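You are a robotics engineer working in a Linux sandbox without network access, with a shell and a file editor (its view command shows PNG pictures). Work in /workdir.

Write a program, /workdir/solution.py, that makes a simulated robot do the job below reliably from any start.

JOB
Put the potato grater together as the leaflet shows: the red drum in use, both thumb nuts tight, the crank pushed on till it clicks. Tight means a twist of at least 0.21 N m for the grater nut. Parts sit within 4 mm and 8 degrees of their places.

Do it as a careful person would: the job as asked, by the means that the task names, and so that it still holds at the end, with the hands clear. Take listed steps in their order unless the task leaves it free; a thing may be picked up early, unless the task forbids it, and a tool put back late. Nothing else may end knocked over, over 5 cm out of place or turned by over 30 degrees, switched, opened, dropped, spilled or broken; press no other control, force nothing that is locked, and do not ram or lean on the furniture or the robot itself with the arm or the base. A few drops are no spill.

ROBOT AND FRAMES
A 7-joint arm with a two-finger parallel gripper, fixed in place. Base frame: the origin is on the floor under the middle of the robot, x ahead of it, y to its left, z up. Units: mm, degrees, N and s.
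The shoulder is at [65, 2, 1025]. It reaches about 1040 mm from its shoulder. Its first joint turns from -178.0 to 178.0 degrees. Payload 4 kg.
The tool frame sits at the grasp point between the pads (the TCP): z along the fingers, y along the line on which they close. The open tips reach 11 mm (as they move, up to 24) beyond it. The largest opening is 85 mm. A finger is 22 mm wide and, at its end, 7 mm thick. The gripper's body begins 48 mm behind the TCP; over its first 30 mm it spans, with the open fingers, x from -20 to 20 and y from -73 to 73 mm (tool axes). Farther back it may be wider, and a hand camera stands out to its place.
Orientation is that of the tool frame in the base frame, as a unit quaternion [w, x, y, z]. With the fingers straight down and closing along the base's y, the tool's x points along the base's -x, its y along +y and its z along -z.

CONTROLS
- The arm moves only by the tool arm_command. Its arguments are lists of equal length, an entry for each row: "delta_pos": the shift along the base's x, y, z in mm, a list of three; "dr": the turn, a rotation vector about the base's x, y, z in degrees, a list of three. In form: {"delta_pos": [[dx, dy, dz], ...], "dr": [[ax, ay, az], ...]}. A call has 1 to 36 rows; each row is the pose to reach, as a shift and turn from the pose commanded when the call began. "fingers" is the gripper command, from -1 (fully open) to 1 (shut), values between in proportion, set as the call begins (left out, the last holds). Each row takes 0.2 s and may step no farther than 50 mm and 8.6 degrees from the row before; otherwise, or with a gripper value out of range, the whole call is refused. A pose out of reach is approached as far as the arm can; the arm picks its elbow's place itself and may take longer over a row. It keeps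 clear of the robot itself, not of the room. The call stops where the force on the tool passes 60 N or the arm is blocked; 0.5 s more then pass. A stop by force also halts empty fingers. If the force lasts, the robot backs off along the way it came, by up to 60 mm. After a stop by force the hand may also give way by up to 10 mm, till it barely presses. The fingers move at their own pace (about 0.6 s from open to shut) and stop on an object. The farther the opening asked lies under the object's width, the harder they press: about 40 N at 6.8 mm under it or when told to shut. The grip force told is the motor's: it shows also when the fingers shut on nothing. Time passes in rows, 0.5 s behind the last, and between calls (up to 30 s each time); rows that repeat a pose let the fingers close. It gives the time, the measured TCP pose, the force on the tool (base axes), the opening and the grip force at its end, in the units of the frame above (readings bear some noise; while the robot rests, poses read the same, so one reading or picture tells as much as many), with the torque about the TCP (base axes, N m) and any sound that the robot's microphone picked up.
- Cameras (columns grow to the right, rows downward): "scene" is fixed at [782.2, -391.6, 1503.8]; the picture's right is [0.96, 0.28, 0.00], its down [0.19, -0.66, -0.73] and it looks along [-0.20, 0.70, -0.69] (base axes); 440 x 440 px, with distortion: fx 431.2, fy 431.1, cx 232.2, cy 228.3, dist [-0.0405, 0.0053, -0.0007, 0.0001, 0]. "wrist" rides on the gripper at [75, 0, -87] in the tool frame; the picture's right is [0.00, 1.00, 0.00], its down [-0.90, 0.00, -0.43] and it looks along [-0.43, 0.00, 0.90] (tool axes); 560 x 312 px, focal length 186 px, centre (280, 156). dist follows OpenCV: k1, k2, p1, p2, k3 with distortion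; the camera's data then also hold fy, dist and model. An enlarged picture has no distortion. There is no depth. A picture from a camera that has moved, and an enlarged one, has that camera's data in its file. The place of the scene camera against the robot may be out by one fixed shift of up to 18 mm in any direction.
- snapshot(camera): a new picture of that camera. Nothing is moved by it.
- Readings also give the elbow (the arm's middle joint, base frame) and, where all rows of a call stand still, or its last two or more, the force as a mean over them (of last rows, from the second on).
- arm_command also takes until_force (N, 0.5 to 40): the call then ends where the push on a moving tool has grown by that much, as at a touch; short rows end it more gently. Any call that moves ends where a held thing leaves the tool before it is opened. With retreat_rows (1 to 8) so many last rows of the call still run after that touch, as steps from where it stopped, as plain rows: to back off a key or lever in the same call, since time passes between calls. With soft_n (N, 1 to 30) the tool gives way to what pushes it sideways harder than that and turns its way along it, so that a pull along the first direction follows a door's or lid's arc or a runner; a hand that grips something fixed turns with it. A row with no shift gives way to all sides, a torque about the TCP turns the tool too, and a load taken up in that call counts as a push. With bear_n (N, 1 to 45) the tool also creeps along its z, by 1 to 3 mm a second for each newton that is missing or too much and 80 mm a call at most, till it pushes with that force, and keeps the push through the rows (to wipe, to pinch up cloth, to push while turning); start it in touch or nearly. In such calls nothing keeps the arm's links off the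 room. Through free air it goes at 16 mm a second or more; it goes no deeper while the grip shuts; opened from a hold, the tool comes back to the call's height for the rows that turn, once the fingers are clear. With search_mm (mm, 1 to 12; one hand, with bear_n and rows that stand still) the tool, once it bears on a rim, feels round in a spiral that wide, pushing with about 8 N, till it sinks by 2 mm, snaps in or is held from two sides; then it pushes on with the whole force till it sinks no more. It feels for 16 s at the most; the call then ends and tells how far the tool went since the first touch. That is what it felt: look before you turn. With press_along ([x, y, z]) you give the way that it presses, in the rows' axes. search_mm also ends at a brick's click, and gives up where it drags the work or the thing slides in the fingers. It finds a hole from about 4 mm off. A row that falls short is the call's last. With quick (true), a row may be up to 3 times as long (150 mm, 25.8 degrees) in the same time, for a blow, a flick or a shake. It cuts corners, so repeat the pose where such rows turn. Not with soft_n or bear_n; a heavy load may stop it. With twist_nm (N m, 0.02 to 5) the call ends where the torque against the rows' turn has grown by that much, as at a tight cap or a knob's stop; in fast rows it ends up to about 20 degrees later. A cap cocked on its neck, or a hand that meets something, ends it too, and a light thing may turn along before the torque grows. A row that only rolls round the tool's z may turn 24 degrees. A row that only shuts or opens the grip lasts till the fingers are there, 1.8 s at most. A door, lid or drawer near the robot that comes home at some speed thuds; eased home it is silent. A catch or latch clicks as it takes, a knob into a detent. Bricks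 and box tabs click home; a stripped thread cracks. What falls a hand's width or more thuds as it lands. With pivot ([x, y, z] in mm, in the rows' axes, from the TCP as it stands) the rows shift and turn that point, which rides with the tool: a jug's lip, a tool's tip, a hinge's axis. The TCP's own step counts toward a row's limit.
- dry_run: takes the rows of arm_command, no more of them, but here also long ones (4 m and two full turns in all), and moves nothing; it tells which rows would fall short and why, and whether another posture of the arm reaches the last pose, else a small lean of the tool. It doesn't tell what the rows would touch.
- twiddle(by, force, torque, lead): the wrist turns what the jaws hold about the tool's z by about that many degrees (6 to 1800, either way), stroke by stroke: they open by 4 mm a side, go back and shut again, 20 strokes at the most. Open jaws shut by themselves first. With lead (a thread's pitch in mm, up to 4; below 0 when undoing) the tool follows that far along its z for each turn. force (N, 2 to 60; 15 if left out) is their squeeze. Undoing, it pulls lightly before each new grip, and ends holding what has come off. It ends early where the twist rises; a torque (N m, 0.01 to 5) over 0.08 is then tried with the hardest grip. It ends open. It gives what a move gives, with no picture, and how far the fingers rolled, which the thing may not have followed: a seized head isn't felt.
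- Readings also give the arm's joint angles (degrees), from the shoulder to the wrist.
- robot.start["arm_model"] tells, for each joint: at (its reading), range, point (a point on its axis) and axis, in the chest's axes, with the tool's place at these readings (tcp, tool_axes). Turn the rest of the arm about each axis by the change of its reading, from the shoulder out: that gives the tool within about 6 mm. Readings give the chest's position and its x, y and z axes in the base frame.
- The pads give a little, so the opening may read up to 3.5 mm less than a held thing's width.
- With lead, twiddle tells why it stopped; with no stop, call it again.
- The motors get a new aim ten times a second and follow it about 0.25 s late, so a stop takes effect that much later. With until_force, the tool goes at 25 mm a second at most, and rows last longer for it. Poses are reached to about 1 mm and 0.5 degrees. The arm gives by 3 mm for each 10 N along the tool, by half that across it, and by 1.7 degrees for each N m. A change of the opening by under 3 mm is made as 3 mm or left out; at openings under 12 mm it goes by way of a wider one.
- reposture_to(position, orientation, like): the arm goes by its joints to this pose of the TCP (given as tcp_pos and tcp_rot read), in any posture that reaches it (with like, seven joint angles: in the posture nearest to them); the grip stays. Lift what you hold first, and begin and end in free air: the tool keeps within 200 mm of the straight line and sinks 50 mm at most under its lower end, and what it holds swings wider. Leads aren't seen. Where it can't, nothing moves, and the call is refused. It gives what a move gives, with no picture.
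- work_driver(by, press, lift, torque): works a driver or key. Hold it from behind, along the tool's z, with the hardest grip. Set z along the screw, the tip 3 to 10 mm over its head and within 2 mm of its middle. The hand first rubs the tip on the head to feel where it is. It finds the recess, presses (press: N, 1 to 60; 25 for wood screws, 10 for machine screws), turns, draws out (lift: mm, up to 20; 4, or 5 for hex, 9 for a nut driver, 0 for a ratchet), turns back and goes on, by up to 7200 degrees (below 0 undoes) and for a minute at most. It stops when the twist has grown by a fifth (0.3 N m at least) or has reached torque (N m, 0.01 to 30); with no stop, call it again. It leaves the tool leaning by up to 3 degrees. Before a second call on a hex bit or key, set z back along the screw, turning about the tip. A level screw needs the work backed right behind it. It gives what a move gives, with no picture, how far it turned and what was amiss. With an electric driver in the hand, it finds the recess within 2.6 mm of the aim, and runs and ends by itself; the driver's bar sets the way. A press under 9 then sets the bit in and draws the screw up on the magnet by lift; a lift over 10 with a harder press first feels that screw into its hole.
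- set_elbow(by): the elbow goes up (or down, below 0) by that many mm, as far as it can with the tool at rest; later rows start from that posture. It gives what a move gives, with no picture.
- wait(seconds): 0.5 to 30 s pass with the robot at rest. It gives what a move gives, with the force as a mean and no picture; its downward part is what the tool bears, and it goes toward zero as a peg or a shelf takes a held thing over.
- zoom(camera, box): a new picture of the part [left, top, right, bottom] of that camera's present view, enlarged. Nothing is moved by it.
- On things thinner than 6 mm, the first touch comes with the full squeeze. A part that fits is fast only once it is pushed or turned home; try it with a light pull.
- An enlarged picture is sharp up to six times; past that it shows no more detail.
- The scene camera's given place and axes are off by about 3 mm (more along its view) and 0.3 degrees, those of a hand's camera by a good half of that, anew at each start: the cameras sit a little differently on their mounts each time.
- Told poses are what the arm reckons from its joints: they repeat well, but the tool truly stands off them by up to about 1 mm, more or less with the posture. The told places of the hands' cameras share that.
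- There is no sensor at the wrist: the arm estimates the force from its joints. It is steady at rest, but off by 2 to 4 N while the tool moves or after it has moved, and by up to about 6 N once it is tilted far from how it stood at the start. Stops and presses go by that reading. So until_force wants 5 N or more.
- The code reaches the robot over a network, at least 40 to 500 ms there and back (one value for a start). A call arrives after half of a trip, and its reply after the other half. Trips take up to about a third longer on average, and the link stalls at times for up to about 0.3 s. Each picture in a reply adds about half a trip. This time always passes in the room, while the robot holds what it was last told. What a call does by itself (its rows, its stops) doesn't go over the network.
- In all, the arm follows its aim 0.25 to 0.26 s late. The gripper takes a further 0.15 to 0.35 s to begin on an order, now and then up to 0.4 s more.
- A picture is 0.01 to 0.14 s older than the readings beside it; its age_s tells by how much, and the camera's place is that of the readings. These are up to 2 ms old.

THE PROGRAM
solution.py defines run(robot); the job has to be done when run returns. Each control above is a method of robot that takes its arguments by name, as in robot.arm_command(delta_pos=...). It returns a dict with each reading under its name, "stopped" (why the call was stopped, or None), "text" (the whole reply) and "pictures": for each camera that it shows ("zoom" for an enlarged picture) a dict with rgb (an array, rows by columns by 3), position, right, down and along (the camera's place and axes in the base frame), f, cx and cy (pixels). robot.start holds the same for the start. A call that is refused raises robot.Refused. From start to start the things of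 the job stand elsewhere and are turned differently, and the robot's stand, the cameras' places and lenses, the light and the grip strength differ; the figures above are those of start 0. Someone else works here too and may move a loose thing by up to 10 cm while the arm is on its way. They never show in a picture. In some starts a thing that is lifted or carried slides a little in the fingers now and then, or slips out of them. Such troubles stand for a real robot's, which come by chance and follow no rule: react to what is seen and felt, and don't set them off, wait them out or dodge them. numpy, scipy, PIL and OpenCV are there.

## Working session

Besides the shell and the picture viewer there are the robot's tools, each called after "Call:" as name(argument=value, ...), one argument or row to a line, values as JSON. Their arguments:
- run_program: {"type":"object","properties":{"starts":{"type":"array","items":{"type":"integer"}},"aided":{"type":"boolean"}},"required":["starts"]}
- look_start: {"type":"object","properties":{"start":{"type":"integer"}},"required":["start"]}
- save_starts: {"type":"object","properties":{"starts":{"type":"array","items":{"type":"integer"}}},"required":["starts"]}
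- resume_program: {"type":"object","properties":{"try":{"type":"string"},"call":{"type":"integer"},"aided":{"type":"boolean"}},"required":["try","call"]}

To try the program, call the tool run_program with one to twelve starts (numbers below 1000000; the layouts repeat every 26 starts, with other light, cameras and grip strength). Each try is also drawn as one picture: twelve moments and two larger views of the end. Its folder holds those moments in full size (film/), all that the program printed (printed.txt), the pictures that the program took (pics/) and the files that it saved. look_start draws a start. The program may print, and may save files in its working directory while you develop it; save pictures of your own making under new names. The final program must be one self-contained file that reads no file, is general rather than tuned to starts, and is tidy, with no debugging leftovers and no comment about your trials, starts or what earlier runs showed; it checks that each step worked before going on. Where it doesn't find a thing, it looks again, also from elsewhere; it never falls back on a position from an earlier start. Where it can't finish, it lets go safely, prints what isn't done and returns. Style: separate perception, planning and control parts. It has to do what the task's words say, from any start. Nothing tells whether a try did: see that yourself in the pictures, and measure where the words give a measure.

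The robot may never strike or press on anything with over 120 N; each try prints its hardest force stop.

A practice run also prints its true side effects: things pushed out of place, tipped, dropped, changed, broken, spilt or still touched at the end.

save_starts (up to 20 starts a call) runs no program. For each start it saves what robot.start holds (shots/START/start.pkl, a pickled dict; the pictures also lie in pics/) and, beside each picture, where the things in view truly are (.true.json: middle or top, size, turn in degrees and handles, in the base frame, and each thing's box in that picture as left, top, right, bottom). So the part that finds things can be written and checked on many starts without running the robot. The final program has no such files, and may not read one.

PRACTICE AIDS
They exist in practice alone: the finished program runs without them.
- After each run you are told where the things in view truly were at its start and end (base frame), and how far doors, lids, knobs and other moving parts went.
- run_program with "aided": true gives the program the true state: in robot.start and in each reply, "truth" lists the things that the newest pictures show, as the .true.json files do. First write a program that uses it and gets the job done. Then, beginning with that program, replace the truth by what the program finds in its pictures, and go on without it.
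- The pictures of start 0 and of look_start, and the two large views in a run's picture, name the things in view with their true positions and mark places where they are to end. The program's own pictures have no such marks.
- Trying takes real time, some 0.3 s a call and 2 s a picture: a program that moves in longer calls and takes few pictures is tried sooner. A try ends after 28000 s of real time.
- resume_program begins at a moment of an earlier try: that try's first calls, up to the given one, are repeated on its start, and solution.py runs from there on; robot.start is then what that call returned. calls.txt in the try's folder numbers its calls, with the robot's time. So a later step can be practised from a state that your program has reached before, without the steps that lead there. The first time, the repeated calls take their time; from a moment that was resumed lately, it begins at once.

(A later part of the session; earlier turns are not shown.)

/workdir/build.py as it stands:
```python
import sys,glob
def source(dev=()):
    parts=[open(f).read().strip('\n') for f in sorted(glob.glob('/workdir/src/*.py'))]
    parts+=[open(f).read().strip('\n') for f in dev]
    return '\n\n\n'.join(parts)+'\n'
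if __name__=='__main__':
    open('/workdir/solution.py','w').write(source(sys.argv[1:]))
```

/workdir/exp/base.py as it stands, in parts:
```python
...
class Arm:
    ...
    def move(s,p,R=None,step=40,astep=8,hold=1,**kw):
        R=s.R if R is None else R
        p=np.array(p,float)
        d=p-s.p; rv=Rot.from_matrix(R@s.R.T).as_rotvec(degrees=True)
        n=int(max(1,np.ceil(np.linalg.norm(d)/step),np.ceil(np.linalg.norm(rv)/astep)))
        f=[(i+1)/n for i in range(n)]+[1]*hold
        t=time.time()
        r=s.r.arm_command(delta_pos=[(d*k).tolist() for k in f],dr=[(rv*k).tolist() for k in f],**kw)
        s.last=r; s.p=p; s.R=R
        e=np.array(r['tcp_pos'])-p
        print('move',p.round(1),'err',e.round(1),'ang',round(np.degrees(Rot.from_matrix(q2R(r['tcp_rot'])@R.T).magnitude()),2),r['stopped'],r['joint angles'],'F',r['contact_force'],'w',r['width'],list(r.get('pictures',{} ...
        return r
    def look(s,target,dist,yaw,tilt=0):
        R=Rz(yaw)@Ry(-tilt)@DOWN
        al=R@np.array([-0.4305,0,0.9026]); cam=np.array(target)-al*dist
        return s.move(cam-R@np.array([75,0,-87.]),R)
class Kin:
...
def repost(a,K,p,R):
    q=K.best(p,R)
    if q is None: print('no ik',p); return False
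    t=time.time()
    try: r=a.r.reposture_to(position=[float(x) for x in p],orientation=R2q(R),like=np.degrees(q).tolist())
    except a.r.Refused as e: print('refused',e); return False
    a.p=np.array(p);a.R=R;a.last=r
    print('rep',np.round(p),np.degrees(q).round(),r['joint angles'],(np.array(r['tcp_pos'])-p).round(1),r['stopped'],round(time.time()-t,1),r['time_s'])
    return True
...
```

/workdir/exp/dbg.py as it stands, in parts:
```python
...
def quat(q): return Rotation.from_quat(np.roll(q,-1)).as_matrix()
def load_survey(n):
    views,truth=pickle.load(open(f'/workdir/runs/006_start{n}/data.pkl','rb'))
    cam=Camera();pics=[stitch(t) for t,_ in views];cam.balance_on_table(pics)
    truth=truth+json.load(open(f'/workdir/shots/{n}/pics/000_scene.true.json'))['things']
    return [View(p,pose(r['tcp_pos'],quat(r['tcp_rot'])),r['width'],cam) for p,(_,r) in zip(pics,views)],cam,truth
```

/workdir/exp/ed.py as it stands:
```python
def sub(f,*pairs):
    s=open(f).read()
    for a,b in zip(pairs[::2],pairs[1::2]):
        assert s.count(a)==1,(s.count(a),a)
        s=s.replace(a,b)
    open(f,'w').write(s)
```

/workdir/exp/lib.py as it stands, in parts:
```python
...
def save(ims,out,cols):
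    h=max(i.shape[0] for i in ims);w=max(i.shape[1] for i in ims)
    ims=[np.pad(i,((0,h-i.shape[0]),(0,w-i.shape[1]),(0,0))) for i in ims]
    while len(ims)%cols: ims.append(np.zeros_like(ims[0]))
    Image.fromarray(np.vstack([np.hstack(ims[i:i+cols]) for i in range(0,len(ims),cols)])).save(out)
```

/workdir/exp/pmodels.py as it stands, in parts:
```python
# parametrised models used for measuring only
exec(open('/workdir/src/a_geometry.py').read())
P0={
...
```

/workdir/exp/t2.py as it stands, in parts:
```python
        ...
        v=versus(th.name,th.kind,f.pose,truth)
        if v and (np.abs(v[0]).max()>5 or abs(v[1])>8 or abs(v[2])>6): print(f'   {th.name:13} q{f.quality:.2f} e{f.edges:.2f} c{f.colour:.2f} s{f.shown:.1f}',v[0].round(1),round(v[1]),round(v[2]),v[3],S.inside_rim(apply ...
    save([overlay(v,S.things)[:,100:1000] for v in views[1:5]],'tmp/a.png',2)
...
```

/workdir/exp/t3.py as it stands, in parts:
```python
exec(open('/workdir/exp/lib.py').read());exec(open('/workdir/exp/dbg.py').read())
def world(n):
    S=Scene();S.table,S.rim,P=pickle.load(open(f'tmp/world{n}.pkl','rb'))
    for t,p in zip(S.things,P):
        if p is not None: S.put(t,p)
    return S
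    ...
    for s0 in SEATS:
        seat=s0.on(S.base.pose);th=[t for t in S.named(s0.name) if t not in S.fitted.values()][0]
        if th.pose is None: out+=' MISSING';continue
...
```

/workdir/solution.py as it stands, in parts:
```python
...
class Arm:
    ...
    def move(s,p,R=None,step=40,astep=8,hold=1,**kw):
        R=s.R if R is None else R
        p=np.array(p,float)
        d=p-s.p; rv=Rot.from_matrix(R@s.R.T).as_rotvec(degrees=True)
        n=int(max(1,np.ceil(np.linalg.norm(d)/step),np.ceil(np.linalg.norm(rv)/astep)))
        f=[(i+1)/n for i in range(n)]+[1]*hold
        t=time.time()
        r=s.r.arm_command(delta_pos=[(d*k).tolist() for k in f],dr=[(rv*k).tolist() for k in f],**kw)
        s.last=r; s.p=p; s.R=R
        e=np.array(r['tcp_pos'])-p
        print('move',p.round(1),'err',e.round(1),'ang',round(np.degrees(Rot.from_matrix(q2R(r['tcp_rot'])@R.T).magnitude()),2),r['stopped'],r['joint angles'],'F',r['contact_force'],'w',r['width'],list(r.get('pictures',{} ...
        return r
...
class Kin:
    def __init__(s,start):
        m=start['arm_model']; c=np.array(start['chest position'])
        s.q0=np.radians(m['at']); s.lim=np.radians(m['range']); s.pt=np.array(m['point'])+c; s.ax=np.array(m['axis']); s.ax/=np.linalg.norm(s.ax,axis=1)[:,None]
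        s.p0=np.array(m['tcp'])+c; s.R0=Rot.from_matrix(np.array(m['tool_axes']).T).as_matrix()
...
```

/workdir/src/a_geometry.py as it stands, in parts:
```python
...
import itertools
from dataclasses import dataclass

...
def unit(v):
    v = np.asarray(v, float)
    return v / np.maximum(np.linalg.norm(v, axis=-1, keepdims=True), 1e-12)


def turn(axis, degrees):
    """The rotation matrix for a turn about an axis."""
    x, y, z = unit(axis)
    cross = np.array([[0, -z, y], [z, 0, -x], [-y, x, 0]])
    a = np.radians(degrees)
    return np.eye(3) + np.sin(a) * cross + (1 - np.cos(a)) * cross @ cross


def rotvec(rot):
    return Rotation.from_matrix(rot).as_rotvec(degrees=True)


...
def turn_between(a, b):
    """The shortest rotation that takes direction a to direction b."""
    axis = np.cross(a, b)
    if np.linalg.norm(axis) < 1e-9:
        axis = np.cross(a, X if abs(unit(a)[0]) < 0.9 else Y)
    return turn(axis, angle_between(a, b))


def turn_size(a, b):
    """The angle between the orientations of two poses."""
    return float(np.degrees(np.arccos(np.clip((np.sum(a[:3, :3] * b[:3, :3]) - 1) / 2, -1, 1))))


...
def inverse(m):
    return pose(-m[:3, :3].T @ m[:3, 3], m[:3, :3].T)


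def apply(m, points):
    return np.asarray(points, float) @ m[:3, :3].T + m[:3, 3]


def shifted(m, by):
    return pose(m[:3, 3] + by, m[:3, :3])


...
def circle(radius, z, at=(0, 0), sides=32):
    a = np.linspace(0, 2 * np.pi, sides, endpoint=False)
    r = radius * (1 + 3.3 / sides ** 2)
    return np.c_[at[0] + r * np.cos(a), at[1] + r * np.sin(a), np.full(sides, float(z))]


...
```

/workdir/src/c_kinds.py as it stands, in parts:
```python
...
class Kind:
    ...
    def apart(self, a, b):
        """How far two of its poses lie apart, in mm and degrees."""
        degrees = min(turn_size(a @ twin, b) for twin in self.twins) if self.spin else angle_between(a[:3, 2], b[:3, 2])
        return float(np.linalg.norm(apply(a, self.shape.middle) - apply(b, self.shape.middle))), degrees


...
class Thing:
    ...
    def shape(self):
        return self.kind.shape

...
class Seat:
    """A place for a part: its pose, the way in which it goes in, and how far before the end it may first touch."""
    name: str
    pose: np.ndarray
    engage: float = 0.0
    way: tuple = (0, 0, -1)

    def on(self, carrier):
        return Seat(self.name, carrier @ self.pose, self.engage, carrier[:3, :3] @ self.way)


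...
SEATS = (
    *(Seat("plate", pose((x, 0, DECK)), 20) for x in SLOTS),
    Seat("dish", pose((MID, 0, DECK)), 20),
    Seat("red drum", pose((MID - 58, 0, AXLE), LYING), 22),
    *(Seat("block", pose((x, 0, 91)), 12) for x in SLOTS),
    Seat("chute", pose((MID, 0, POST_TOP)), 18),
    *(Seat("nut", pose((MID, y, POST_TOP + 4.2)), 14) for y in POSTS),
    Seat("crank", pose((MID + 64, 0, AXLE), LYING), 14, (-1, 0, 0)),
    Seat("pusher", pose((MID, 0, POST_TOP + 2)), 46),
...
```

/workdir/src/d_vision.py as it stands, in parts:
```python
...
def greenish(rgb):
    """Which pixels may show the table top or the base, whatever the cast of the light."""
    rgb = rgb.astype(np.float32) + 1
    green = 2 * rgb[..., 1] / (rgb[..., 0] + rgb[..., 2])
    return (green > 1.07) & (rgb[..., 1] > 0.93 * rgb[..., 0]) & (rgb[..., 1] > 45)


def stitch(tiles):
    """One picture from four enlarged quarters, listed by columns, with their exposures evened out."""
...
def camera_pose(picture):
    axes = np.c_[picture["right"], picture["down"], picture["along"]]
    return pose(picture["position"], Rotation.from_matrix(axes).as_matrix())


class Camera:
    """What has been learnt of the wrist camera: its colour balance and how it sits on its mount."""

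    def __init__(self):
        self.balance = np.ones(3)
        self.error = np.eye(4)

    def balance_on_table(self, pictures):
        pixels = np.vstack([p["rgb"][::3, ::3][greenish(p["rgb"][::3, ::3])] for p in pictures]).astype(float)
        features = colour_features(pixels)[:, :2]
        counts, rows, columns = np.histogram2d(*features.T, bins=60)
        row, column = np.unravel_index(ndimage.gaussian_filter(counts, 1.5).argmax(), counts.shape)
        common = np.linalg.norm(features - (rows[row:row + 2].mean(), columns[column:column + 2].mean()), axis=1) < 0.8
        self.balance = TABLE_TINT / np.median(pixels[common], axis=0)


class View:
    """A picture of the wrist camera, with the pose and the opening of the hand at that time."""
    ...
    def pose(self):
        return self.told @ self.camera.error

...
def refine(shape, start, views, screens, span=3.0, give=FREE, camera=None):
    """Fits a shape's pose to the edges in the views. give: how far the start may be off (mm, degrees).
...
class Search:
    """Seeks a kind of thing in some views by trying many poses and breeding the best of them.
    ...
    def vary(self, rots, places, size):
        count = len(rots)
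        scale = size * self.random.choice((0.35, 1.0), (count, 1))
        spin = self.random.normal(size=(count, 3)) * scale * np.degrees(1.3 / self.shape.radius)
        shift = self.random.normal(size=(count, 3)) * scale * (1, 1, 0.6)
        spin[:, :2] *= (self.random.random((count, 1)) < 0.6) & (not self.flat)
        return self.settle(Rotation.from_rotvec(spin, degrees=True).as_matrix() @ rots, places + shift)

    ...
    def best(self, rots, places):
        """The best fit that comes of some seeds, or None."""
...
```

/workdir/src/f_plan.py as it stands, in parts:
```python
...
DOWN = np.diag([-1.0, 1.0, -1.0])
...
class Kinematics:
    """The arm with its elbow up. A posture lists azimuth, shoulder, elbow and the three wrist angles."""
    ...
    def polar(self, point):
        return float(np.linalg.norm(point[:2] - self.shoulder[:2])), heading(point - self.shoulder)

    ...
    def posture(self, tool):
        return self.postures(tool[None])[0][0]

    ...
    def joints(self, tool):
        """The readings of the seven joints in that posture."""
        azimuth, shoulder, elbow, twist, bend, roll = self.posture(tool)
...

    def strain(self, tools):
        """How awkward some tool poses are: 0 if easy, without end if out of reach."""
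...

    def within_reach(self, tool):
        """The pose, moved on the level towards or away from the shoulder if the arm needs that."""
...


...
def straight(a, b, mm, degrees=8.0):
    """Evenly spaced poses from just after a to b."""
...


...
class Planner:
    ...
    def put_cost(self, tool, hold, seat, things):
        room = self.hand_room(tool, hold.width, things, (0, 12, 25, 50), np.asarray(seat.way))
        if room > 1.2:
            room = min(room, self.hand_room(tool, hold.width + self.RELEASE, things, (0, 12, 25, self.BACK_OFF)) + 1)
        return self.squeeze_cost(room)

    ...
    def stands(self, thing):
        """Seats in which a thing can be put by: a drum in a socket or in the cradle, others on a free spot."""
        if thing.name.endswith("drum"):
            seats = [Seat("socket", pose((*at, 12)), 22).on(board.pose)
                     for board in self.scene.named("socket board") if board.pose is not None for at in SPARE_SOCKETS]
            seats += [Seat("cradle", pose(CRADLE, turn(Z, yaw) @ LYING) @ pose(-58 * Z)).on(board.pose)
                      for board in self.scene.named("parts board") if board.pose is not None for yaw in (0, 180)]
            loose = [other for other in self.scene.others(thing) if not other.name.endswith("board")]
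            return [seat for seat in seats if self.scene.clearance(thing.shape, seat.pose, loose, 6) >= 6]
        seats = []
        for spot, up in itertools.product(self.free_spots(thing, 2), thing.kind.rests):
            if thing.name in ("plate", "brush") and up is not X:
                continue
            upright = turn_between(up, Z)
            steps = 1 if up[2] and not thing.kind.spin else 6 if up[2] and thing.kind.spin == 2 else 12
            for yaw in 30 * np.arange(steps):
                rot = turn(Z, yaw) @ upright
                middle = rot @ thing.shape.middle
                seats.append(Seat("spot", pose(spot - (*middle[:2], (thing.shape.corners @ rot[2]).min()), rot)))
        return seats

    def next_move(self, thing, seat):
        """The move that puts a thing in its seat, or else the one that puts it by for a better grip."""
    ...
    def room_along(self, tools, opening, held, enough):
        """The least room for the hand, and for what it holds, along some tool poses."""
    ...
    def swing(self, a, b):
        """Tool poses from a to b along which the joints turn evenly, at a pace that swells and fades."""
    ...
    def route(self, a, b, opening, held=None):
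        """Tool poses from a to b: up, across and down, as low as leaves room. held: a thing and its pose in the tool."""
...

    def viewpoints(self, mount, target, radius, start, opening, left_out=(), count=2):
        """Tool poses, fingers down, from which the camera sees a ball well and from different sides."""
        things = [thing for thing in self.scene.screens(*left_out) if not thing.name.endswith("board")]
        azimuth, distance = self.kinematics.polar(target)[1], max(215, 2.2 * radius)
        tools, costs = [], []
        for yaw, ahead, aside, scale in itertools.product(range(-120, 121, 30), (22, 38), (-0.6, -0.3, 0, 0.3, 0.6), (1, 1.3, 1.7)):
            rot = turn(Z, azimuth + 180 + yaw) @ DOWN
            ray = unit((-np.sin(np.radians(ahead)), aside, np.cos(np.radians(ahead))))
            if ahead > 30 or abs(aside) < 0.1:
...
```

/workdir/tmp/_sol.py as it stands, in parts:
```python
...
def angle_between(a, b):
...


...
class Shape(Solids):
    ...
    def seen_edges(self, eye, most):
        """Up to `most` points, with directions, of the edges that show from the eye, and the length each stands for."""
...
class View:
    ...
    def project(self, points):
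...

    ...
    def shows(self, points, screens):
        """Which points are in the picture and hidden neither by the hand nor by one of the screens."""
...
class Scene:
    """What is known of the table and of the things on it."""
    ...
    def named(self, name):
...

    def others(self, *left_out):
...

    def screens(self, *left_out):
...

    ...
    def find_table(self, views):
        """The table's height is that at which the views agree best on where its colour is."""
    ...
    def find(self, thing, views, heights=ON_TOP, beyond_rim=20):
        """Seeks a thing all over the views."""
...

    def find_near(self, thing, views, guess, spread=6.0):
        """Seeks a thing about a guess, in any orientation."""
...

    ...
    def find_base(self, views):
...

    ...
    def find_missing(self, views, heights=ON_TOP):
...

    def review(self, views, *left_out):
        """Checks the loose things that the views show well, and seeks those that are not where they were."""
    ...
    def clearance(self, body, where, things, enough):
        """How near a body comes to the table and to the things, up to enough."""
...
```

```bash
cd /workdir && cat > src/g_arm.py <<'EOF'
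# ======================================================================================
# Control
# ======================================================================================

class Setback(Exception):
    """A step did not go as planned; it can be tried again after a new look."""


class Arm:
    """The robot's calls, in terms of tool poses."""

    def __init__(self, robot, start):
        self.robot = robot
        self.note(start)
        picture = start["pictures"]["wrist"]
        self.mount = inverse(self.tool) @ camera_pose(picture)
        self.focal, self.centre = picture["f"], np.array([picture["cx"], picture["cy"]])
        self.frame = np.array(picture["rgb"].shape[1::-1], float)

    def note(self, reply):
        self.reply, self.opening = reply, float(np.clip(reply["width"], 0, 85))
        self.tool = pose(reply["tcp_pos"], Rotation.from_quat(np.roll(reply["tcp_rot"], -1)).as_matrix())
        return reply["stopped"] if "stopped" in reply else None

    def call(self, name, **arguments):
        """Makes a call and gives why it was stopped, if it was."""
        try:
            return self.note(getattr(self.robot, name)(**arguments))
        except self.robot.Refused as refusal:
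            raise Setback(f"{name} was refused: {refusal}") from refusal

    def follow(self, tools, **options):
        rows = [self.tool]
        for tool in tools:
            rows += straight(rows[-1], tool, 48, 8.4)
        for part in np.array_split(np.array(rows[1:]), (len(rows) - 2) // 34 + 1):
            stopped = self.call("arm_command", delta_pos=(part[:, :3, 3] - self.tool[:3, 3]).tolist(),
                                dr=[rotvec(row[:3, :3] @ self.tool[:3, :3].T).tolist() for row in part], **options)
            if stopped:
                return stopped
        return None

    def line(self, tool, pace=20.0, **options):
        return self.follow(straight(self.tool, tool, pace, pace / 4) + [tool], **options)

    def stay(self, rows=1, **options):
        return self.call("arm_command", delta_pos=[[0, 0, 0]] * rows, dr=[[0, 0, 0]] * rows, **options)

    def open_to(self, width):
        self.stay(fingers=float(np.clip(1 - width / 42.5, -1, 1)))

    def enlarged(self, corner, size):
        corner = np.clip(corner, 0, self.frame - size)
        reply = self.robot.zoom(camera="wrist", box=[*corner.tolist(), *(corner + size).tolist()])
        return reply["pictures"]["zoom"]

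    def picture_of(self, points):
        """An enlarged picture that holds the points."""
        local = apply(inverse(self.tool @ self.mount), points)
        pixels = np.clip(local[:, :2] / np.maximum(local[:, 2:], 20) * self.focal + self.centre, 0, self.frame)
        size = self.frame * np.clip(((pixels.max(0) - pixels.min(0)) / self.frame).max(), 1 / 6, 1)
        return self.enlarged((pixels.min(0) + pixels.max(0) - size) / 2, size)

    def wide_picture(self):
        """A sharp picture of all that the camera sees beyond the fingers."""
        size = self.frame * 3 / 8
        return stitch([self.enlarged(np.array([left, top]), size)
                       for left in (self.frame[0] / 2 - size[0], self.frame[0] / 2) for top in (0, size[1])])
EOF
cat > src/h_job.py <<'EOF'
class Job:
    """Finds the parts and fits them one by one."""

    def __init__(self, robot, start):
        self.start, self.arm, self.scene = start, Arm(robot, start), Scene()
        self.kinematics = Kinematics(start)
        self.planner = Planner(self.scene, self.kinematics)
        self.held, self.hold_width = None, 0.0
        self.facing = 0.0

    # ---- moving ----

    def check(self, stopped):
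        if self.held and self.arm.opening < max(self.hold_width - 6, 1.0):
            raise Setback(f"the {self.held[0].name} slipped out")
        if stopped:
            raise Setback(stopped)

    def travel(self, tool):
        """Goes to a pose by a free way, with the elbow up."""
        arm = self.arm
        self.check(arm.follow(self.planner.route(arm.tool, tool, arm.opening, self.held)))
        if abs(arm.reply["joint angles"][2]) > 15:
            self.check(arm.call("set_elbow", by=120))
        if np.linalg.norm(arm.tool[:3, 3] - tool[:3, 3]) > 2.5 or turn_size(arm.tool, tool) > 1.5:
            self.check(arm.line(tool))
        if np.linalg.norm(arm.tool[:3, 3] - tool[:3, 3]) > 6 or turn_size(arm.tool, tool) > 4:
            raise Setback("the arm fell short")

    # ---- looking ----

    def view(self, picture):
        return View(picture, self.arm.tool, self.arm.opening, self.scene.camera)

    def view_of(self, shape, where, margin):
        corners = apply(where, shape.corners)
        return self.view(self.arm.picture_of(np.vstack([corners + margin * way for way in (X, Y, -X, -Y)])))

    def view_around(self, point, radius):
        return self.view(self.arm.picture_of(point + circle(radius, 0, sides=12)))

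    def ring_pose(self, azimuth, side):
        at = self.kinematics.shoulder + turn(Z, azimuth) @ (560, 0, 65)
        return pose(at, turn(Z, azimuth + side * 90) @ DOWN)

    def sweep(self, side):
        """Wide views from a ring high above the table."""
        views = []
        for k, offset in enumerate(np.arange(-45, 56, 20)):
            tool = self.ring_pose(self.facing + side * offset, side)
            if self.scene.table is not None:
                self.travel(tool)
            elif k:
                self.check(self.arm.follow(self.planner.swing(self.arm.tool, tool)))
            else:
                self.raise_elbow(tool)
            views.append(self.view(self.arm.wide_picture()))
        return views

    def raise_elbow(self, tool):
        """Brings the arm from whatever posture it starts in to the one that it works in."""
        arm = self.arm
        self.check(arm.line(shifted(arm.tool, max(tool[2, 3] + 40 - arm.tool[2, 3], 0) * Z), 40, fingers=-1))
        high = shifted(tool, 30 * Z)
        self.check(arm.call("reposture_to", position=high[:3, 3].tolist(), like=self.kinematics.joints(high),
                            orientation=np.roll(Rotation.from_matrix(high[:3, :3]).as_quat(), 1).tolist()))

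    def survey(self):
        scene = self.scene
        self.facing = table_bearing(self.start["pictures"]["scene"], self.kinematics.shoulder)
        views = self.sweep(1)
        scene.camera.balance_on_table([view.rgb for view in views])
        scene.find_table(views)
        if not scene.find_base(views):
            views = self.sweep(-1)
            if not scene.find_base(views):
                raise Setback("the base is not to be seen")
        self.facing = self.kinematics.polar(scene.base.middle)[1]
        scene.find_missing(views)
        if any(thing.pose is None for thing in scene.things):
            scene.find_missing(views + self.sweep(-1))
        self.calibrate()

    def calibrate(self):
        base, views = self.scene.base, []
        for tool in self.planner.calibration_poses(self.arm.mount, base.middle, self.arm.tool):
            self.travel(tool)
            views.append(self.view_of(base.shape, base.pose, 8))
        self.scene.calibrate(views)

    def inspect(self, thing):
        """Looks at a thing from two sides, and checks what stands around it. Gives the close views, if it is there."""
        scene, arm, close, wide = self.scene, self.arm, [], []
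        if arm.opening < 60:
            self.travel(shifted(arm.tool, 0 * Z)) if False else None
        for tool in self.planner.viewpoints(arm.mount, thing.middle, thing.shape.radius, arm.tool, 85, [thing]):
            self.travel(tool)
            if arm.opening < 80:
                arm.open_to(85)
            close.append(self.view_of(thing.shape, thing.pose, 14))
            wide.append(self.view_around(thing.middle - 10 * Z, 125))
        if not close:
            return None
        found = scene.find_near(thing, close, thing.pose)
        gone = scene.review(wide, thing)
        for other in gone + [thing] * (not found):
            other.pose = None
        for other in gone + [thing] * (not found):
            scene.find(other, wide, Scene.ANYWHERE)
        return close if found else None

    def locate(self, thing):
        """Makes sure where a thing is, seeking ever farther if it has gone."""
        for side in (1, -1, 1, -1):
            for _ in range(2):
                if thing.pose is not None:
                    views = self.inspect(thing)
                    if views:
                        return views
            thing.pose = None
            views = self.sweep(side)
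            self.scene.find_missing(views)
            self.scene.find_missing(views, Scene.ANYWHERE)
        raise Setback(f"the {thing.name} is not to be seen")

    def feel_hold(self):
        """Measures how the held thing sits in the fingers."""
        thing, within = self.held
        guess = self.arm.tool @ within
        view = self.view_of(thing.shape, guess, 10)
        fit = refine(thing.shape, guess, [view], [], 4, (4, 4, 4, 6, 6, 6))
        if fit.quality < 0.7:
            search = Search(thing.kind, [view], [], self.scene.table, (-50, 900))
            other = search.best(*search.vary(np.tile(guess[:3, :3], (3000, 1, 1)), np.tile(apply(guess, thing.shape.middle), (3000, 1)), 7))
            fit = other if other and other.evidence > 1.1 * fit.evidence else fit
        if fit.quality < 0.5:
            raise Setback(f"the {thing.name} is not in the fingers as planned")
        self.held = (thing, inverse(self.arm.tool) @ fit.pose)

    # ---- handling ----

    def take(self, thing, move, views):
        arm, before = self.arm, thing.pose
        arm.open_to(move.opening)
        self.travel(move.pick @ pose(-Planner.BACK_OFF * Z))
        view = self.view_of(thing.shape, before, 12)
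        if self.scene.fit(thing, [view], give=(2, 2, 2, 3, 3, 3)).quality < 0.5:
            raise Setback(f"the {thing.name} has been moved")
        now = self.scene.fit(thing, views + [view], 2).pose
        pick = shifted(move.pick, apply(now @ inverse(before), move.pick[:3, 3]) - move.pick[:3, 3])
        above = pick @ pose(-Planner.BACK_OFF * Z)
        stopped = arm.follow([above] + straight(above, pick, 5) + [pick], until_force=9)
        if stopped and np.linalg.norm(arm.tool[:3, 3] - pick[:3, 3]) > 2.5:
            arm.line(above)
            raise Setback(f"the fingers met something on their way to the {thing.name}")
        arm.open_to(0)
        if not -6 < arm.opening - move.hold.width < 4:
            arm.open_to(move.opening)
            arm.line(above)
            raise Setback(f"the fingers did not close on the {thing.name}")
        self.held, self.hold_width = (thing, inverse(pick) @ now), arm.opening
        self.check(arm.line(self.kinematics.within_reach(shifted(arm.tool, 38 * Z)), 8))
        self.feel_hold()

    def tool_for(self, goal, back, way):
        """The tool pose that brings the held thing to so far before a goal."""
        thing, within = self.held
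        if not thing.kind.spin:
            at = self.planned_tool @ within
            goal = pose(goal[:3, 3], turn_between(at[:3, 2], goal[:3, 2]) @ at[:3, :3])
        return shifted(goal, -back * np.asarray(way)) @ inverse(within)

    def sight(self, seat, goal):
        """The goal as the camera sees it from here."""
        carrier = seat.carrier
        if carrier is None:
            return goal
        view = self.view_around(goal[:3, 3], 75)
        held = Thing("held", self.held[0].kind, self.arm.tool @ self.held[1])
        fit = refine(carrier.shape, carrier.pose, [view], self.scene.screens(carrier, self.held[0]) + [held], 3,
                     (2, 2, 1.5, 0.25, 0.25, 1))
        if fit.quality < 0.45:
            raise Setback(f"the {carrier.name} is not where it was")
        return fit.pose @ inverse(carrier.pose) @ goal

    def line_up(self, move):
        """Brings the held thing just before its seat, and gives the tool pose at which it will be home."""
        seat, goal, arm = move.seat, move.goal, self.arm
        self.planned_tool = goal @ move.hold.tool
        low = seat.engage + 6
        high = self.planner.clear_distance(self.held[0], goal, seat, low)
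        self.travel(self.tool_for(goal, high, seat.way))
        for back in (high, low, low) if high > low + 12 else (low, low):
            self.feel_hold()
            seen = self.sight(seat, goal)
            tool = self.tool_for(seen, back, seat.way)
            off = self.held[0].kind.apart(arm.tool @ self.held[1], tool @ self.held[1])
            if back == low and off[0] < 0.6 and off[1] < 0.7:
                break
            level = shifted(tool, seat.way * ((arm.tool[:3, 3] - tool[:3, 3]) @ seat.way))
            self.check(arm.follow(straight(arm.tool, level, 6, 3) + [level] + straight(level, tool, 15) + [tool]))
        return self.tool_for(seen, 0, seat.way)

    def insert(self, home, seat):
        """Slides the held thing along its way till it is home. Gives how far short it stays."""
        arm = self.arm

        def short():
            return float((home[:3, 3] - arm.tool[:3, 3]) @ seat.way)

        start, end = shifted(home, -short() * seat.way), shifted(home, 3 * seat.way)
        arm.follow([start] + straight(start, end, 2.5), until_force=7)
        self.check(None)
        if short() > 2.5 and seat.engage:
            arm.stay(3, bear_n=10, search_mm=3, press_along=seat.way.tolist())
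            self.check(None)
        return short()

    def let_go(self):
        arm, (thing, within) = self.arm, self.held
        self.scene.put(thing, arm.tool @ within)
        self.held = None
        arm.open_to(max(self.hold_width + Planner.RELEASE + 1.5, 16))
        self.check(arm.line(self.kinematics.within_reach(arm.tool @ pose(-Planner.BACK_OFF * Z)), 10))

    def put(self, move):
        home = self.line_up(move)
        self.insert(home, move.seat)
        self.let_go()

    # ---- the steps ----

    def in_seat(self, thing, seat):
        mm, degrees = thing.kind.apart(thing.pose, seat.pose)
        return mm < 3 and degrees < 5

    def fit_part(self, step):
        scene = self.scene
        thing = [thing for thing in scene.named(step.name) if thing not in scene.fitted.values()][0]
        for _ in range(5):
            views = self.locate(thing)
            seat = step.on(scene.base)
            if self.in_seat(thing, seat):
                scene.fitted[step] = thing
                return
            move = self.planner.next_move(thing, seat)
            if move is None:
                raise Setback(f"no way to take the {thing.name}")
            self.take(thing, move, views)
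            self.put(move)
        raise Setback(f"the {thing.name} does not sit")

    def run(self):
        self.survey()
        for step in SEATS:
            self.fit_part(step)


def run(robot):
    Job(robot, robot.start).run()
EOF
python3 - <<'EOF'
exec(open('/workdir/exp/ed.py').read())
sub('src/h_job.py','''        if arm.opening < 60:
            self.travel(shifted(arm.tool, 0 * Z)) if False else None
''','')
sub('src/c_kinds.py','''    way: tuple = (0, 0, -1)

    def on(self, carrier):
        return Seat(self.name, carrier @ self.pose, self.engage, carrier[:3, :3] @ self.way)
''','''    way: np.ndarray = field(default_factory=lambda: -Z)
    carrier: Thing = None

    def on(self, carrier):
        return Seat(self.name, carrier.pose @ self.pose, self.engage, carrier.pose[:3, :3] @ self.way, carrier)
''','14, (-1, 0, 0))','14, -X)')
sub('src/a_geometry.py','import dataclass','import dataclass, field')
sub('src/f_plan.py','''22).on(board.pose)''','22).on(board)','pose(-58 * Z)).on(board.pose)','pose(-58 * Z)).on(board)','np.asarray(seat.way)','seat.way',
'''    def viewpoints(self''','''    def clear_distance(self, thing, goal, seat, least):
        """How far before its goal a thing has to be to have good room, there and above."""
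        things = self.scene.others(thing)
        tight = [back for back in np.arange(least, 150, 6) if seat.way[2] < -0.5 or back == least
                 if self.scene.clearance(thing.shape, shifted(goal, -back * seat.way), things, 12) < 12]
        return max(tight) + 6 if tight else least

    def calibration_poses(self, mount, target, start):
        """Tool poses that look at a point from the left and from the right, upright and leaning."""
        azimuth, tools = self.kinematics.polar(target)[1], []
        first = np.sign(self.kinematics.posture(start)[5]) or 1
        for yaw, lean in ((100, 0), (100, 25), (0, 0), (-100, 25), (-100, 0)):
            options = []
            for less, distance in itertools.product((0, 20, 40), (260, 300)):
                rot = turn(Z, azimuth + 180 - first * np.sign(yaw) * (abs(yaw) - less)) @ turn(Y, lean) @ DOWN
                ray = unit((-0.5, 0, 1)) if not lean else unit((-1, 0, 1))
                options.append(pose(target - rot @ (mount[:3, 3] + distance * ray), rot))
            free = [tool for tool, strain in zip(options, self.kinematics.strain(np.array(options)))
                    if strain < 3 and self.room_along([tool], 85, None, 35) >= 35]
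            tools += free[:1]
        return tools

    def viewpoints(self''')
sub('src/d_vision.py','''        pixels = np.vstack([p["rgb"][::3, ::3][greenish(p["rgb"][::3, ::3])] for p in pictures]).astype(float)''',
'''        pixels = np.vstack([rgb[::3, ::3][greenish(rgb[::3, ::3])] for rgb in pictures]).astype(float)''',
'''class Camera:''','''def table_bearing(picture, shoulder):
    """In which direction from the shoulder the table lies, roughly, by the scene camera."""
    rows, columns = np.nonzero(ndimage.binary_opening(greenish(cv2.blur(picture["rgb"], (3, 3))), iterations=2))
    if len(rows) < 50:
        rows, columns = np.array([picture["cy"]]), np.array([picture["cx"]])
    camera = camera_pose(picture)
    rays = np.c_[columns - picture["cx"], rows - picture["cy"], np.full(len(rows), picture["f"])] @ camera[:3, :3].T
    points = camera[:3, 3] + rays * ((shoulder[2] - 280 - camera[2, 3]) / np.minimum(rays[:, 2:], -1e-3)) - shoulder
    near = np.linalg.norm(points[:, :2], axis=1) < 800
    bearings = np.degrees(np.arctan2(points[:, 1], points[:, 0]))[near if near.any() else slice(None)]
    return float(np.percentile(bearings, (10, 90)).mean())


class Camera:''')
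sub('exp/dbg.py','cam.balance_on_table(pics)',"cam.balance_on_table([p['rgb'] for p in pics])")
sub('exp/t3.py','s0.on(S.base.pose)','s0.on(S.base)')
EOF
cat > exp/t4.py <<'EOF'
exec(open('/workdir/exp/t3.py').read().split("if __name__")[0])
for n in range(13):
    st=pickle.load(open(f'shots/{n}/start.pkl','rb'));K=Kinematics(st)
    tr={t['name']:K.polar(np.array(t['centre']))[1] for t in json.load(open(f'shots/{n}/pics/000_scene.true.json'))['things']}
    print(n,round(table_bearing(st['pictures']['scene'],K.shoulder)),round(tr['grater base']),round(min(tr.values())),round(max(tr.values())),st['tcp_pos'],st['joint angles'])
T=pose((348.5,-55.8,788),quat([-0.002,-0.159,0.987,0.004]));print(np.round(K.joints(T)),K.tool(K.posture(T))-T)
T=pose((500,-55.8,888),turn(X,20)@turn(Z,90)@DOWN);print(np.round(K.joints(T)))
exec(open('exp/base.py').read());print(np.degrees(Kin(st).best(T[:3,3],T[:3,:3])))
S=world(1);P=Planner(S,K);a=Arm
mount=pose((75,0,-87),np.c_[[0,1,0],[-.9026,0,-.4305],[-.4305,0,.9026]])
for t in P.calibration_poses(mount,S.base.middle,T): print(t[:3,3],t[:3,2],K.posture(t),(t@mount)[:3,3]-S.base.middle)
for th in S.things[4:]:
    t=time.time();V=P.viewpoints(mount,th.middle,th.shape.radius,T,85,[th]);t1=time.time();R=P.route(T,V[0],85);print(th.name,[((v@mount)[:3,3]-th.middle).round() for v in V],round(t1-t,1),len(R),round(max(r[2,3] for r in R)),round(time.time()-t1,1));T=V[1]
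EOF
python3 exp/t4.py | sed 's/array//g'
```

```text
0 21 34 8 73 [430.3, -34.2, 1055.4] [117.1, -42.2, 77.4, 96.3, 41.0, 93.7, 139.3]
1 -3 -27 -58 34 [254.0, -424.1, 1015.5] [-65.6, 23.0, -0.1, 83.1, 0.0, 73.9, -114.5]
2 -30 -27 -62 41 [445.6, -113.4, 1041.2] [10.1, 14.6, 34.5, 92.7, -8.5, 75.3, -154.2]
3 -21 -13 -55 40 [415.0, -350.9, 992.0] [-35.7, 28.3, 14.7, 79.7, -7.2, 72.8, -129.1]
4 -35 -26 -60 33 [448.6, -101.3, 1056.1] [5.8, 13.4, 26.4, 90.4, -6.0, 77.6, -158.7]
5 54 36 2 81 [457.5, -5.9, 1053.0] [125.0, -42.5, 82.0, 92.6, 42.2, 93.2, 137.2]
6 45 24 -12 74 [521.2, -154.3, 1030.1] [6.5, 28.2, 41.4, 78.1, -18.5, 80.5, -145.5]
7 25 31 -2 75 [273.1, 369.4, 999.3] [58.6, 18.6, -1.6, 92.8, 0.5, 68.6, 119.6]
8 49 34 0 78 [521.7, 152.1, 987.8] [-9.4, 34.4, -47.3, 81.3, 25.5, 75.3, 140.7]
9 -22 -12 -60 47 [259.2, -379.9, 1073.0] [-62.7, 16.3, -0.2, 82.1, 0.1, 81.6, -117.5]
10 -23 -23 -59 34 [408.6, -344.7, 1002.4] [-32.8, 27.1, 19.2, 80.2, -8.9, 74.2, -127.5]
11 -33 -28 -63 25 [415.1, -321.3, 1084.2] [-29.1, 23.5, 21.5, 70.8, -8.4, 87.3, -130.6]
12 20 22 -12 74 [433.3, 140.6, 1090.0] [-20.4, 20.4, -58.7, 83.5, 17.4, 85.7, 142.0]
[ -11.   28.    0.  134.   -1.   19. -149.] [[-0.  0.  0.  0.]
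 [ 0.  0. -0. -0.]
 [-0. -0. -0.  0.]
 [ 0.  0.  0.  0.]]
[-20.  33.   0.  97. -22.  59. -57.]
[-21.68  32.68  -2.04  96.98 -20.7   59.1  -58.03]
[ 359.12 -201.38  952.21] [ 0.  0. -1.] [-33.93  13.43 109.84   0.    56.73  93.53] [-70.71 -92.3  232.55]
[ 349.12 -214.44  940.44] [-0.26 -0.34 -0.91] [-16.68  19.77 109.73 -26.44  62.56 125.62] [-54.08 -70.59 244.32]
[ 420.85 -187.65  952.21] [ 0.  0. -1.] [-27.46  18.97 101.87   0.    59.16  -0.  ] [103.18 -53.61 232.55]
[ 401.54 -113.56  940.44] [ 0.13  0.4  -0.91] [ -38.23   19.77  109.73   26.44   62.56 -125.62] [ 26.68  84.83 244.32]
[ 396.6  -129.24  952.21] [ 0.  0. -1.] [-20.98  13.43 109.84   0.    56.73 -93.53] [ 34.88 110.92 232.55]
red drum [([  3., -80., 199.]), ([132.,   5., 169.])] 0.0 18 938 0.0
blue drum [([ 65.,  48., 199.]), ([  78., -107.,  169.])] 0.0 17 929 0.0
yellow drum [([ 78., -21., 199.]), ([ 34., 128., 169.])] 0.0 9 929 0.0
chute [([ 34., 128., 169.]), ([-133.,  -46.,  162.])] 0.0 25 939 0.0
dish [([ 45., -67., 199.]), ([ -8., 132., 169.])] 0.0 28 947 0.1
plate [([ 32.,  74., 199.]), ([  15., -131.,  169.])] 0.0 7 906 0.0
plate [([ 25., -77., 199.]), ([ 17.,  79., 199.])] 0.0 4 906 0.0
brush [([-32., 128., 169.]), ([ 78.,  20., 199.])] 0.0 9 920 0.0
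crank [([125., -43., 169.]), ([-26., -76., 199.])] 0.0 20 927 0.1
pusher [([ 34., -73., 199.]), ([ 76., 108., 169.])] 0.0 22 925 0.0
nut [([117.,  62., 169.]), ([ 38., -71., 199.])] 0.0 32 950 0.1
nut [([-111.,  -87.,  162.]), ([-158.,  133.,  189.])] 0.0 9 861 0.0
block [([-130.,  -22.,  169.]), ([ 14., -79., 199.])] 0.0 3 849 0.0
block [([ -8., -80., 199.]), ([147., -59., 145.])] 0.0 6 874 0.0
```

```bash
cd /workdir && mkdir -p dev && cat > dev/hooks.py <<'EOF'
import pickle, time, traceback
from PIL import Image
np.set_printoptions(precision=1, suppress=True, linewidth=200)
DEV = dict(calls=0, t=0, job=None, truth=[], n=0, state=None, t0=time.time())
LOG = open('log.txt', 'w')
def log(*a):
    print(f"[{DEV['calls']} {DEV['t']:.0f}s]", *a, file=LOG, flush=True)
class Proxy:
    def __init__(s, r): s.r = r; s.Refused = r.Refused; s.start = r.start
    def __getattr__(s, name):
        def f(**k):
            DEV['calls'] += 1
            r = getattr(s.r, name)(**k)
            DEV['t'] = r.get('time_s', DEV['t'])
            if 'truth' in r: DEV['truth'] = r['truth']
            if name != 'zoom':
                o = {a: (np.round(b, 2).tolist() if a != 'like' else '') for a, b in k.items() if a not in ('delta_pos', 'dr', 'position', 'orientation')}
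                extra = [l for l in r['text'].split('\n') if l.split(':')[0] not in ('time_s', 'tcp_pos', 'tcp_rot', 'contact_force', 'torque', 'width', 'finger_force', 'joint angles', 'elbow', 'chest position', 'chest axes', "joints allow a turn about the tool's z of", 'mean force') and l.strip()]
                log('  .', name[:7], len(k.get('dr', ())), o or '', r['tcp_pos'], 'F', r['contact_force'], 'M', r['torque'], 'w', r['width'], 'q', np.round(r['joint angles']).astype(int), '|'.join(extra)[:330])
            return r
        return f
def _wrap(cls, name, before=None, after=None):
    old = getattr(cls, name)
    def new(self, *a, **k):
        if before: before(self, *a, **k)
        r = old(self, *a, **k)
        if after: after(self, r, *a, **k)
        return r
    setattr(cls, name, new)
def _draw(v, shape, where):
    im = v.rgb.copy()
    P = apply(where, shape.seen_edges(apply(inverse(where), v.eye), 300)[0]); P = P[v.shows(P, [])]
    for x, y in v.project(P)[0].round().astype(int): im[y, x] = (0, 255, 255)
    return im
def _save(tag, views, shape, where):
    DEV['n'] += 1
    ims = [_draw(v, shape, where) if where is not None else v.rgb for v in views]
    Image.fromarray(np.hstack(ims)).save(f"o{DEV['calls']:03d}_{tag.replace(' ', '')}.jpg", quality=90)
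def _name(shape):
    return next(t.name for t in DEV['job'].scene.things if t.shape is shape)
def _rel(m):
    b = DEV['job'].scene.base.pose; r = inverse(b) @ m
    return f"{r[:3, 3]} z{r[:3, 2].round(2).tolist()} x{r[:3, 0].round(2).tolist()}"
def _fs(f): return 'None' if f is None else f"q{f.quality:.2f} e{f.edges:.2f} c{f.colour:.2f} s{f.shown:.1f}"
_refine = refine
def refine(shape, start, views, screens, span=3.0, give=FREE, camera=None):
    f = _refine(shape, start, views, screens, span, give, camera)
    import sys
    who = sys._getframe(1).f_code.co_name
    if who == 'fit': who = sys._getframe(2).f_code.co_name
    if who not in ('best', '<listcomp>', 'review'):
        log(who, _name(shape), _fs(f), 'moved', apply(f.pose, shape.middle) - apply(start, shape.middle), rotvec(f.pose[:3, :3] @ start[:3, :3].T), _rel(f.pose))
        _save(who + '_' + _name(shape), views[-2:] if who != 'take' else views[-1:], shape, f.pose)
    elif who == 'review' and f.quality < .62: log(who, _name(shape), _fs(f))
    return f
def _best(self, f, *a):
    log('search', _name(self.shape), len(self.views), _fs(f), (apply(f.pose, self.shape.middle), round(angle_between(f.pose[:3, 2], Z)), _rel(f.pose) if DEV['job'].scene.base.pose is not None else '') if f else '')
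    if len(self.views) <= 2: _save('search_' + _name(self.shape), self.views, self.shape, f and f.pose)
_wrap(Search, 'best', after=_best)
def _move(self, m, thing, *a, **k):
    log('PLAN', thing.name, m and (m.seat.name, round(m.cost, 1), 'open', m.opening, 'w', m.hold.width, 'tcp', m.hold.tool[:3, 3], 'lean', round(angle_between(m.pick[:3, 2], -Z)), round(angle_between((m.goal @ m.hold.tool)[:3, 2], -Z))))
_wrap(Planner, 'next_move', after=_move)
_wrap(Scene, 'calibrate', after=lambda s, *a: log('CAL', s.camera.error[:3, 3], rotvec(s.camera.error[:3, :3]).round(2).tolist(), s.table, s.base.middle))
_wrap(Job, 'insert', after=lambda s, r, *a, **k: log('INSERT short', r))
def _snap(self, *a, **k):
    S = self.scene
    st = dict(table=S.table, rim=S.rim, poses=[t.pose for t in S.things], fitted={SEATS.index(a): S.things.index(b) for a, b in S.fitted.items()}, balance=S.camera.balance, error=S.camera.error, facing=self.facing, mount=self.arm.mount, start={k: self.start[k] for k in ('arm_model', 'chest position')}, cam=(self.arm.focal, self.arm.centre, self.arm.frame))
    pickle.dump(st, open(f"state{DEV['calls']:03d}.pkl", 'wb'))
    log('STEP', a[0].name if a else '')
_wrap(Job, 'fit_part', before=_snap)
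_view_init = View.__init__
VIEWS = []
def _vi(self, picture, tool, opening, camera):
    _view_init(self, picture, tool, opening, camera)
    VIEWS.append((DEV['calls'], dict({k: v for k, v in picture.items() if k != 'rgb'}, png=cv2.imencode('.png', picture['rgb'])[1] if DEV.get('keep', 1) else None), tool, opening))
View.__init__ = _vi
_sb = Setback.__init__
def _sbi(self, *a): _sb(self, *a); log('SETBACK', *a)
Setback.__init__ = _sbi
def make_job(robot):
    st = DEV['state']
    if st is None:
        job = Job(Proxy(robot), robot.start); DEV['job'] = job
        return job
    start = dict(robot.start, **st['start'])
    start['pictures'] = {'wrist': dict(position=np.zeros(3), right=X, down=Y, along=Z, f=st['cam'][0], cx=st['cam'][1][0], cy=st['cam'][1][1], rgb=np.zeros((312, 560, 3)))}
    job = Job(Proxy(robot), start); DEV['job'] = job; S = job.scene
    S.table, S.rim, S.camera.balance, S.camera.error, job.facing, job.arm.mount = (st[k] for k in ('table', 'rim', 'balance', 'error', 'facing', 'mount'))
    for t, p in zip(S.things, st['poses']): t.pose = p
    S.fitted = {SEATS[a]: S.things[b] for a, b in st['fitted'].items()}
    job.survey = lambda: None
    return job
def main(job): job.run()
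def run(robot):
    try:
        main(make_job(robot))
    except Exception:
        log(traceback.format_exc()); print(traceback.format_exc()[-500:])
    finally:
        try: _snap(DEV['job'])
        except Exception: pass
        pickle.dump(VIEWS, open('views.pkl', 'wb'))
        log('real', round(time.time() - DEV['t0']), 'cpu', round(time.process_time()))
EOF
cat > resume.py <<'EOF'
# resume.py TRY CALL [dev files]: builds solution.py with the job's state at that call
import sys,pickle,base64,build
raw=open(f'runs/{sys.argv[1]}/state{int(sys.argv[2]):03d}.pkl','rb').read()
open('solution.py','w').write(build.source(['dev/hooks.py']+sys.argv[3:])+f"\nimport base64\nDEV['state']=pickle.loads(base64.b64decode({base64.b64encode(raw)!r}));DEV['calls']={int(sys.argv[2])}\n")
EOF
python3 - <<'EOF'
exec(open('/workdir/exp/ed.py').read())
sub('src/h_job.py','''        for step in SEATS:
            self.fit_part(step)''','''        for step in SEATS:
            if step not in self.scene.fitted:
                self.fit_part(step)''')
EOF
cat > dev/x1.py <<'EOF'
def main(job):
    job.survey()
    for step in SEATS[:7]:
        job.fit_part(step)
EOF
python3 build.py dev/hooks.py dev/x1.py && python3 -c "import ast;ast.parse(open('solution.py').read())"
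```

```text
(no output)
```

Call:
run_program(
  starts=[5],
  aided=true,
)

```text
start 5: the program ran to its end; ended at 405 s after 321 calls; force stops 0; side effects: none; picture: runs/008_start5/film.png
truly, at the start (base frame, mm): grater base middle [447.0, 284.0, 807.0], turned -22.0 degrees; side plate middle [188.0, 420.0, 794.0], turned -50.0 degrees; bearing block middle [623.0, -67.0, 762.0], turned -49.0 degrees; fine drum middle [342.0, 564.0, 818.0], turned 34.0 degrees; side plate middle [226.0, 374.0, 794.0], turned -50.0 degrees; bearing block middle [677.0, 51.0, 762.0], turned 132.0 degrees; medium drum middle [301.0, 418.0, 818.0], turned -103.0 degrees; catch dish middle [135.0, 500.0, 765.0], turned -50.0 degrees; coarse drum middle [537.0, 15.0, 778.0], turned -139.0 degrees; feed chute middle [713.0, 166.0, 774.0], turned 41.0 degrees; potato pusher middle [246.0, 553.0, 788.0], turned 25.0 degrees; drum brush middle [294.0, 495.0, 810.0], turned -50.0 degrees; grater nut middle [733.0, -6.0, 759.0], turned -65.0 degrees; grater nut middle [847.0, 118.0, 751.0], turned -21.0 degrees; grater crank middle [615.0, 82.0, 761.0], turned 41.0 degrees; parts board middle [653.0, 74.0, 747.0], turned -49.0 degrees
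truly, at the end (base frame, mm): grater base middle [447.0, 284.0, 807.0], turned -22.0 degrees; side plate middle [440.0, 286.0, 798.0], turned -22.0 degrees; bearing block middle [440.0, 286.0, 843.0], turned -22.0 degrees; fine drum middle [342.0, 564.0, 818.0], turned 34.0 degrees; side plate middle [528.0, 252.0, 798.0], turned -22.0 degrees; bearing block middle [529.0, 252.0, 843.0], turned 158.0 degrees; medium drum middle [301.0, 418.0, 818.0], turned -103.0 degrees; catch dish middle [484.0, 269.0, 769.0], turned -22.0 degrees; coarse drum middle [493.0, 266.0, 825.0], turned -112.0 degrees; feed chute middle [484.0, 269.0, 881.0], turned -22.0 degrees; potato pusher middle [246.0, 553.0, 788.0], turned 25.0 degrees; drum brush middle [294.0, 495.0, 810.0], turned -50.0 degrees; grater nut middle [733.0, -6.0, 759.0], turned -65.0 degrees; grater nut middle [847.0, 118.0, 751.0], turned -21.0 degrees; grater crank middle [615.0, 82.0, 761.0], turned 41.0 degrees; potato grater leaflet middle [668.0, 528.0, 873.0], turned -48.0 degrees
```

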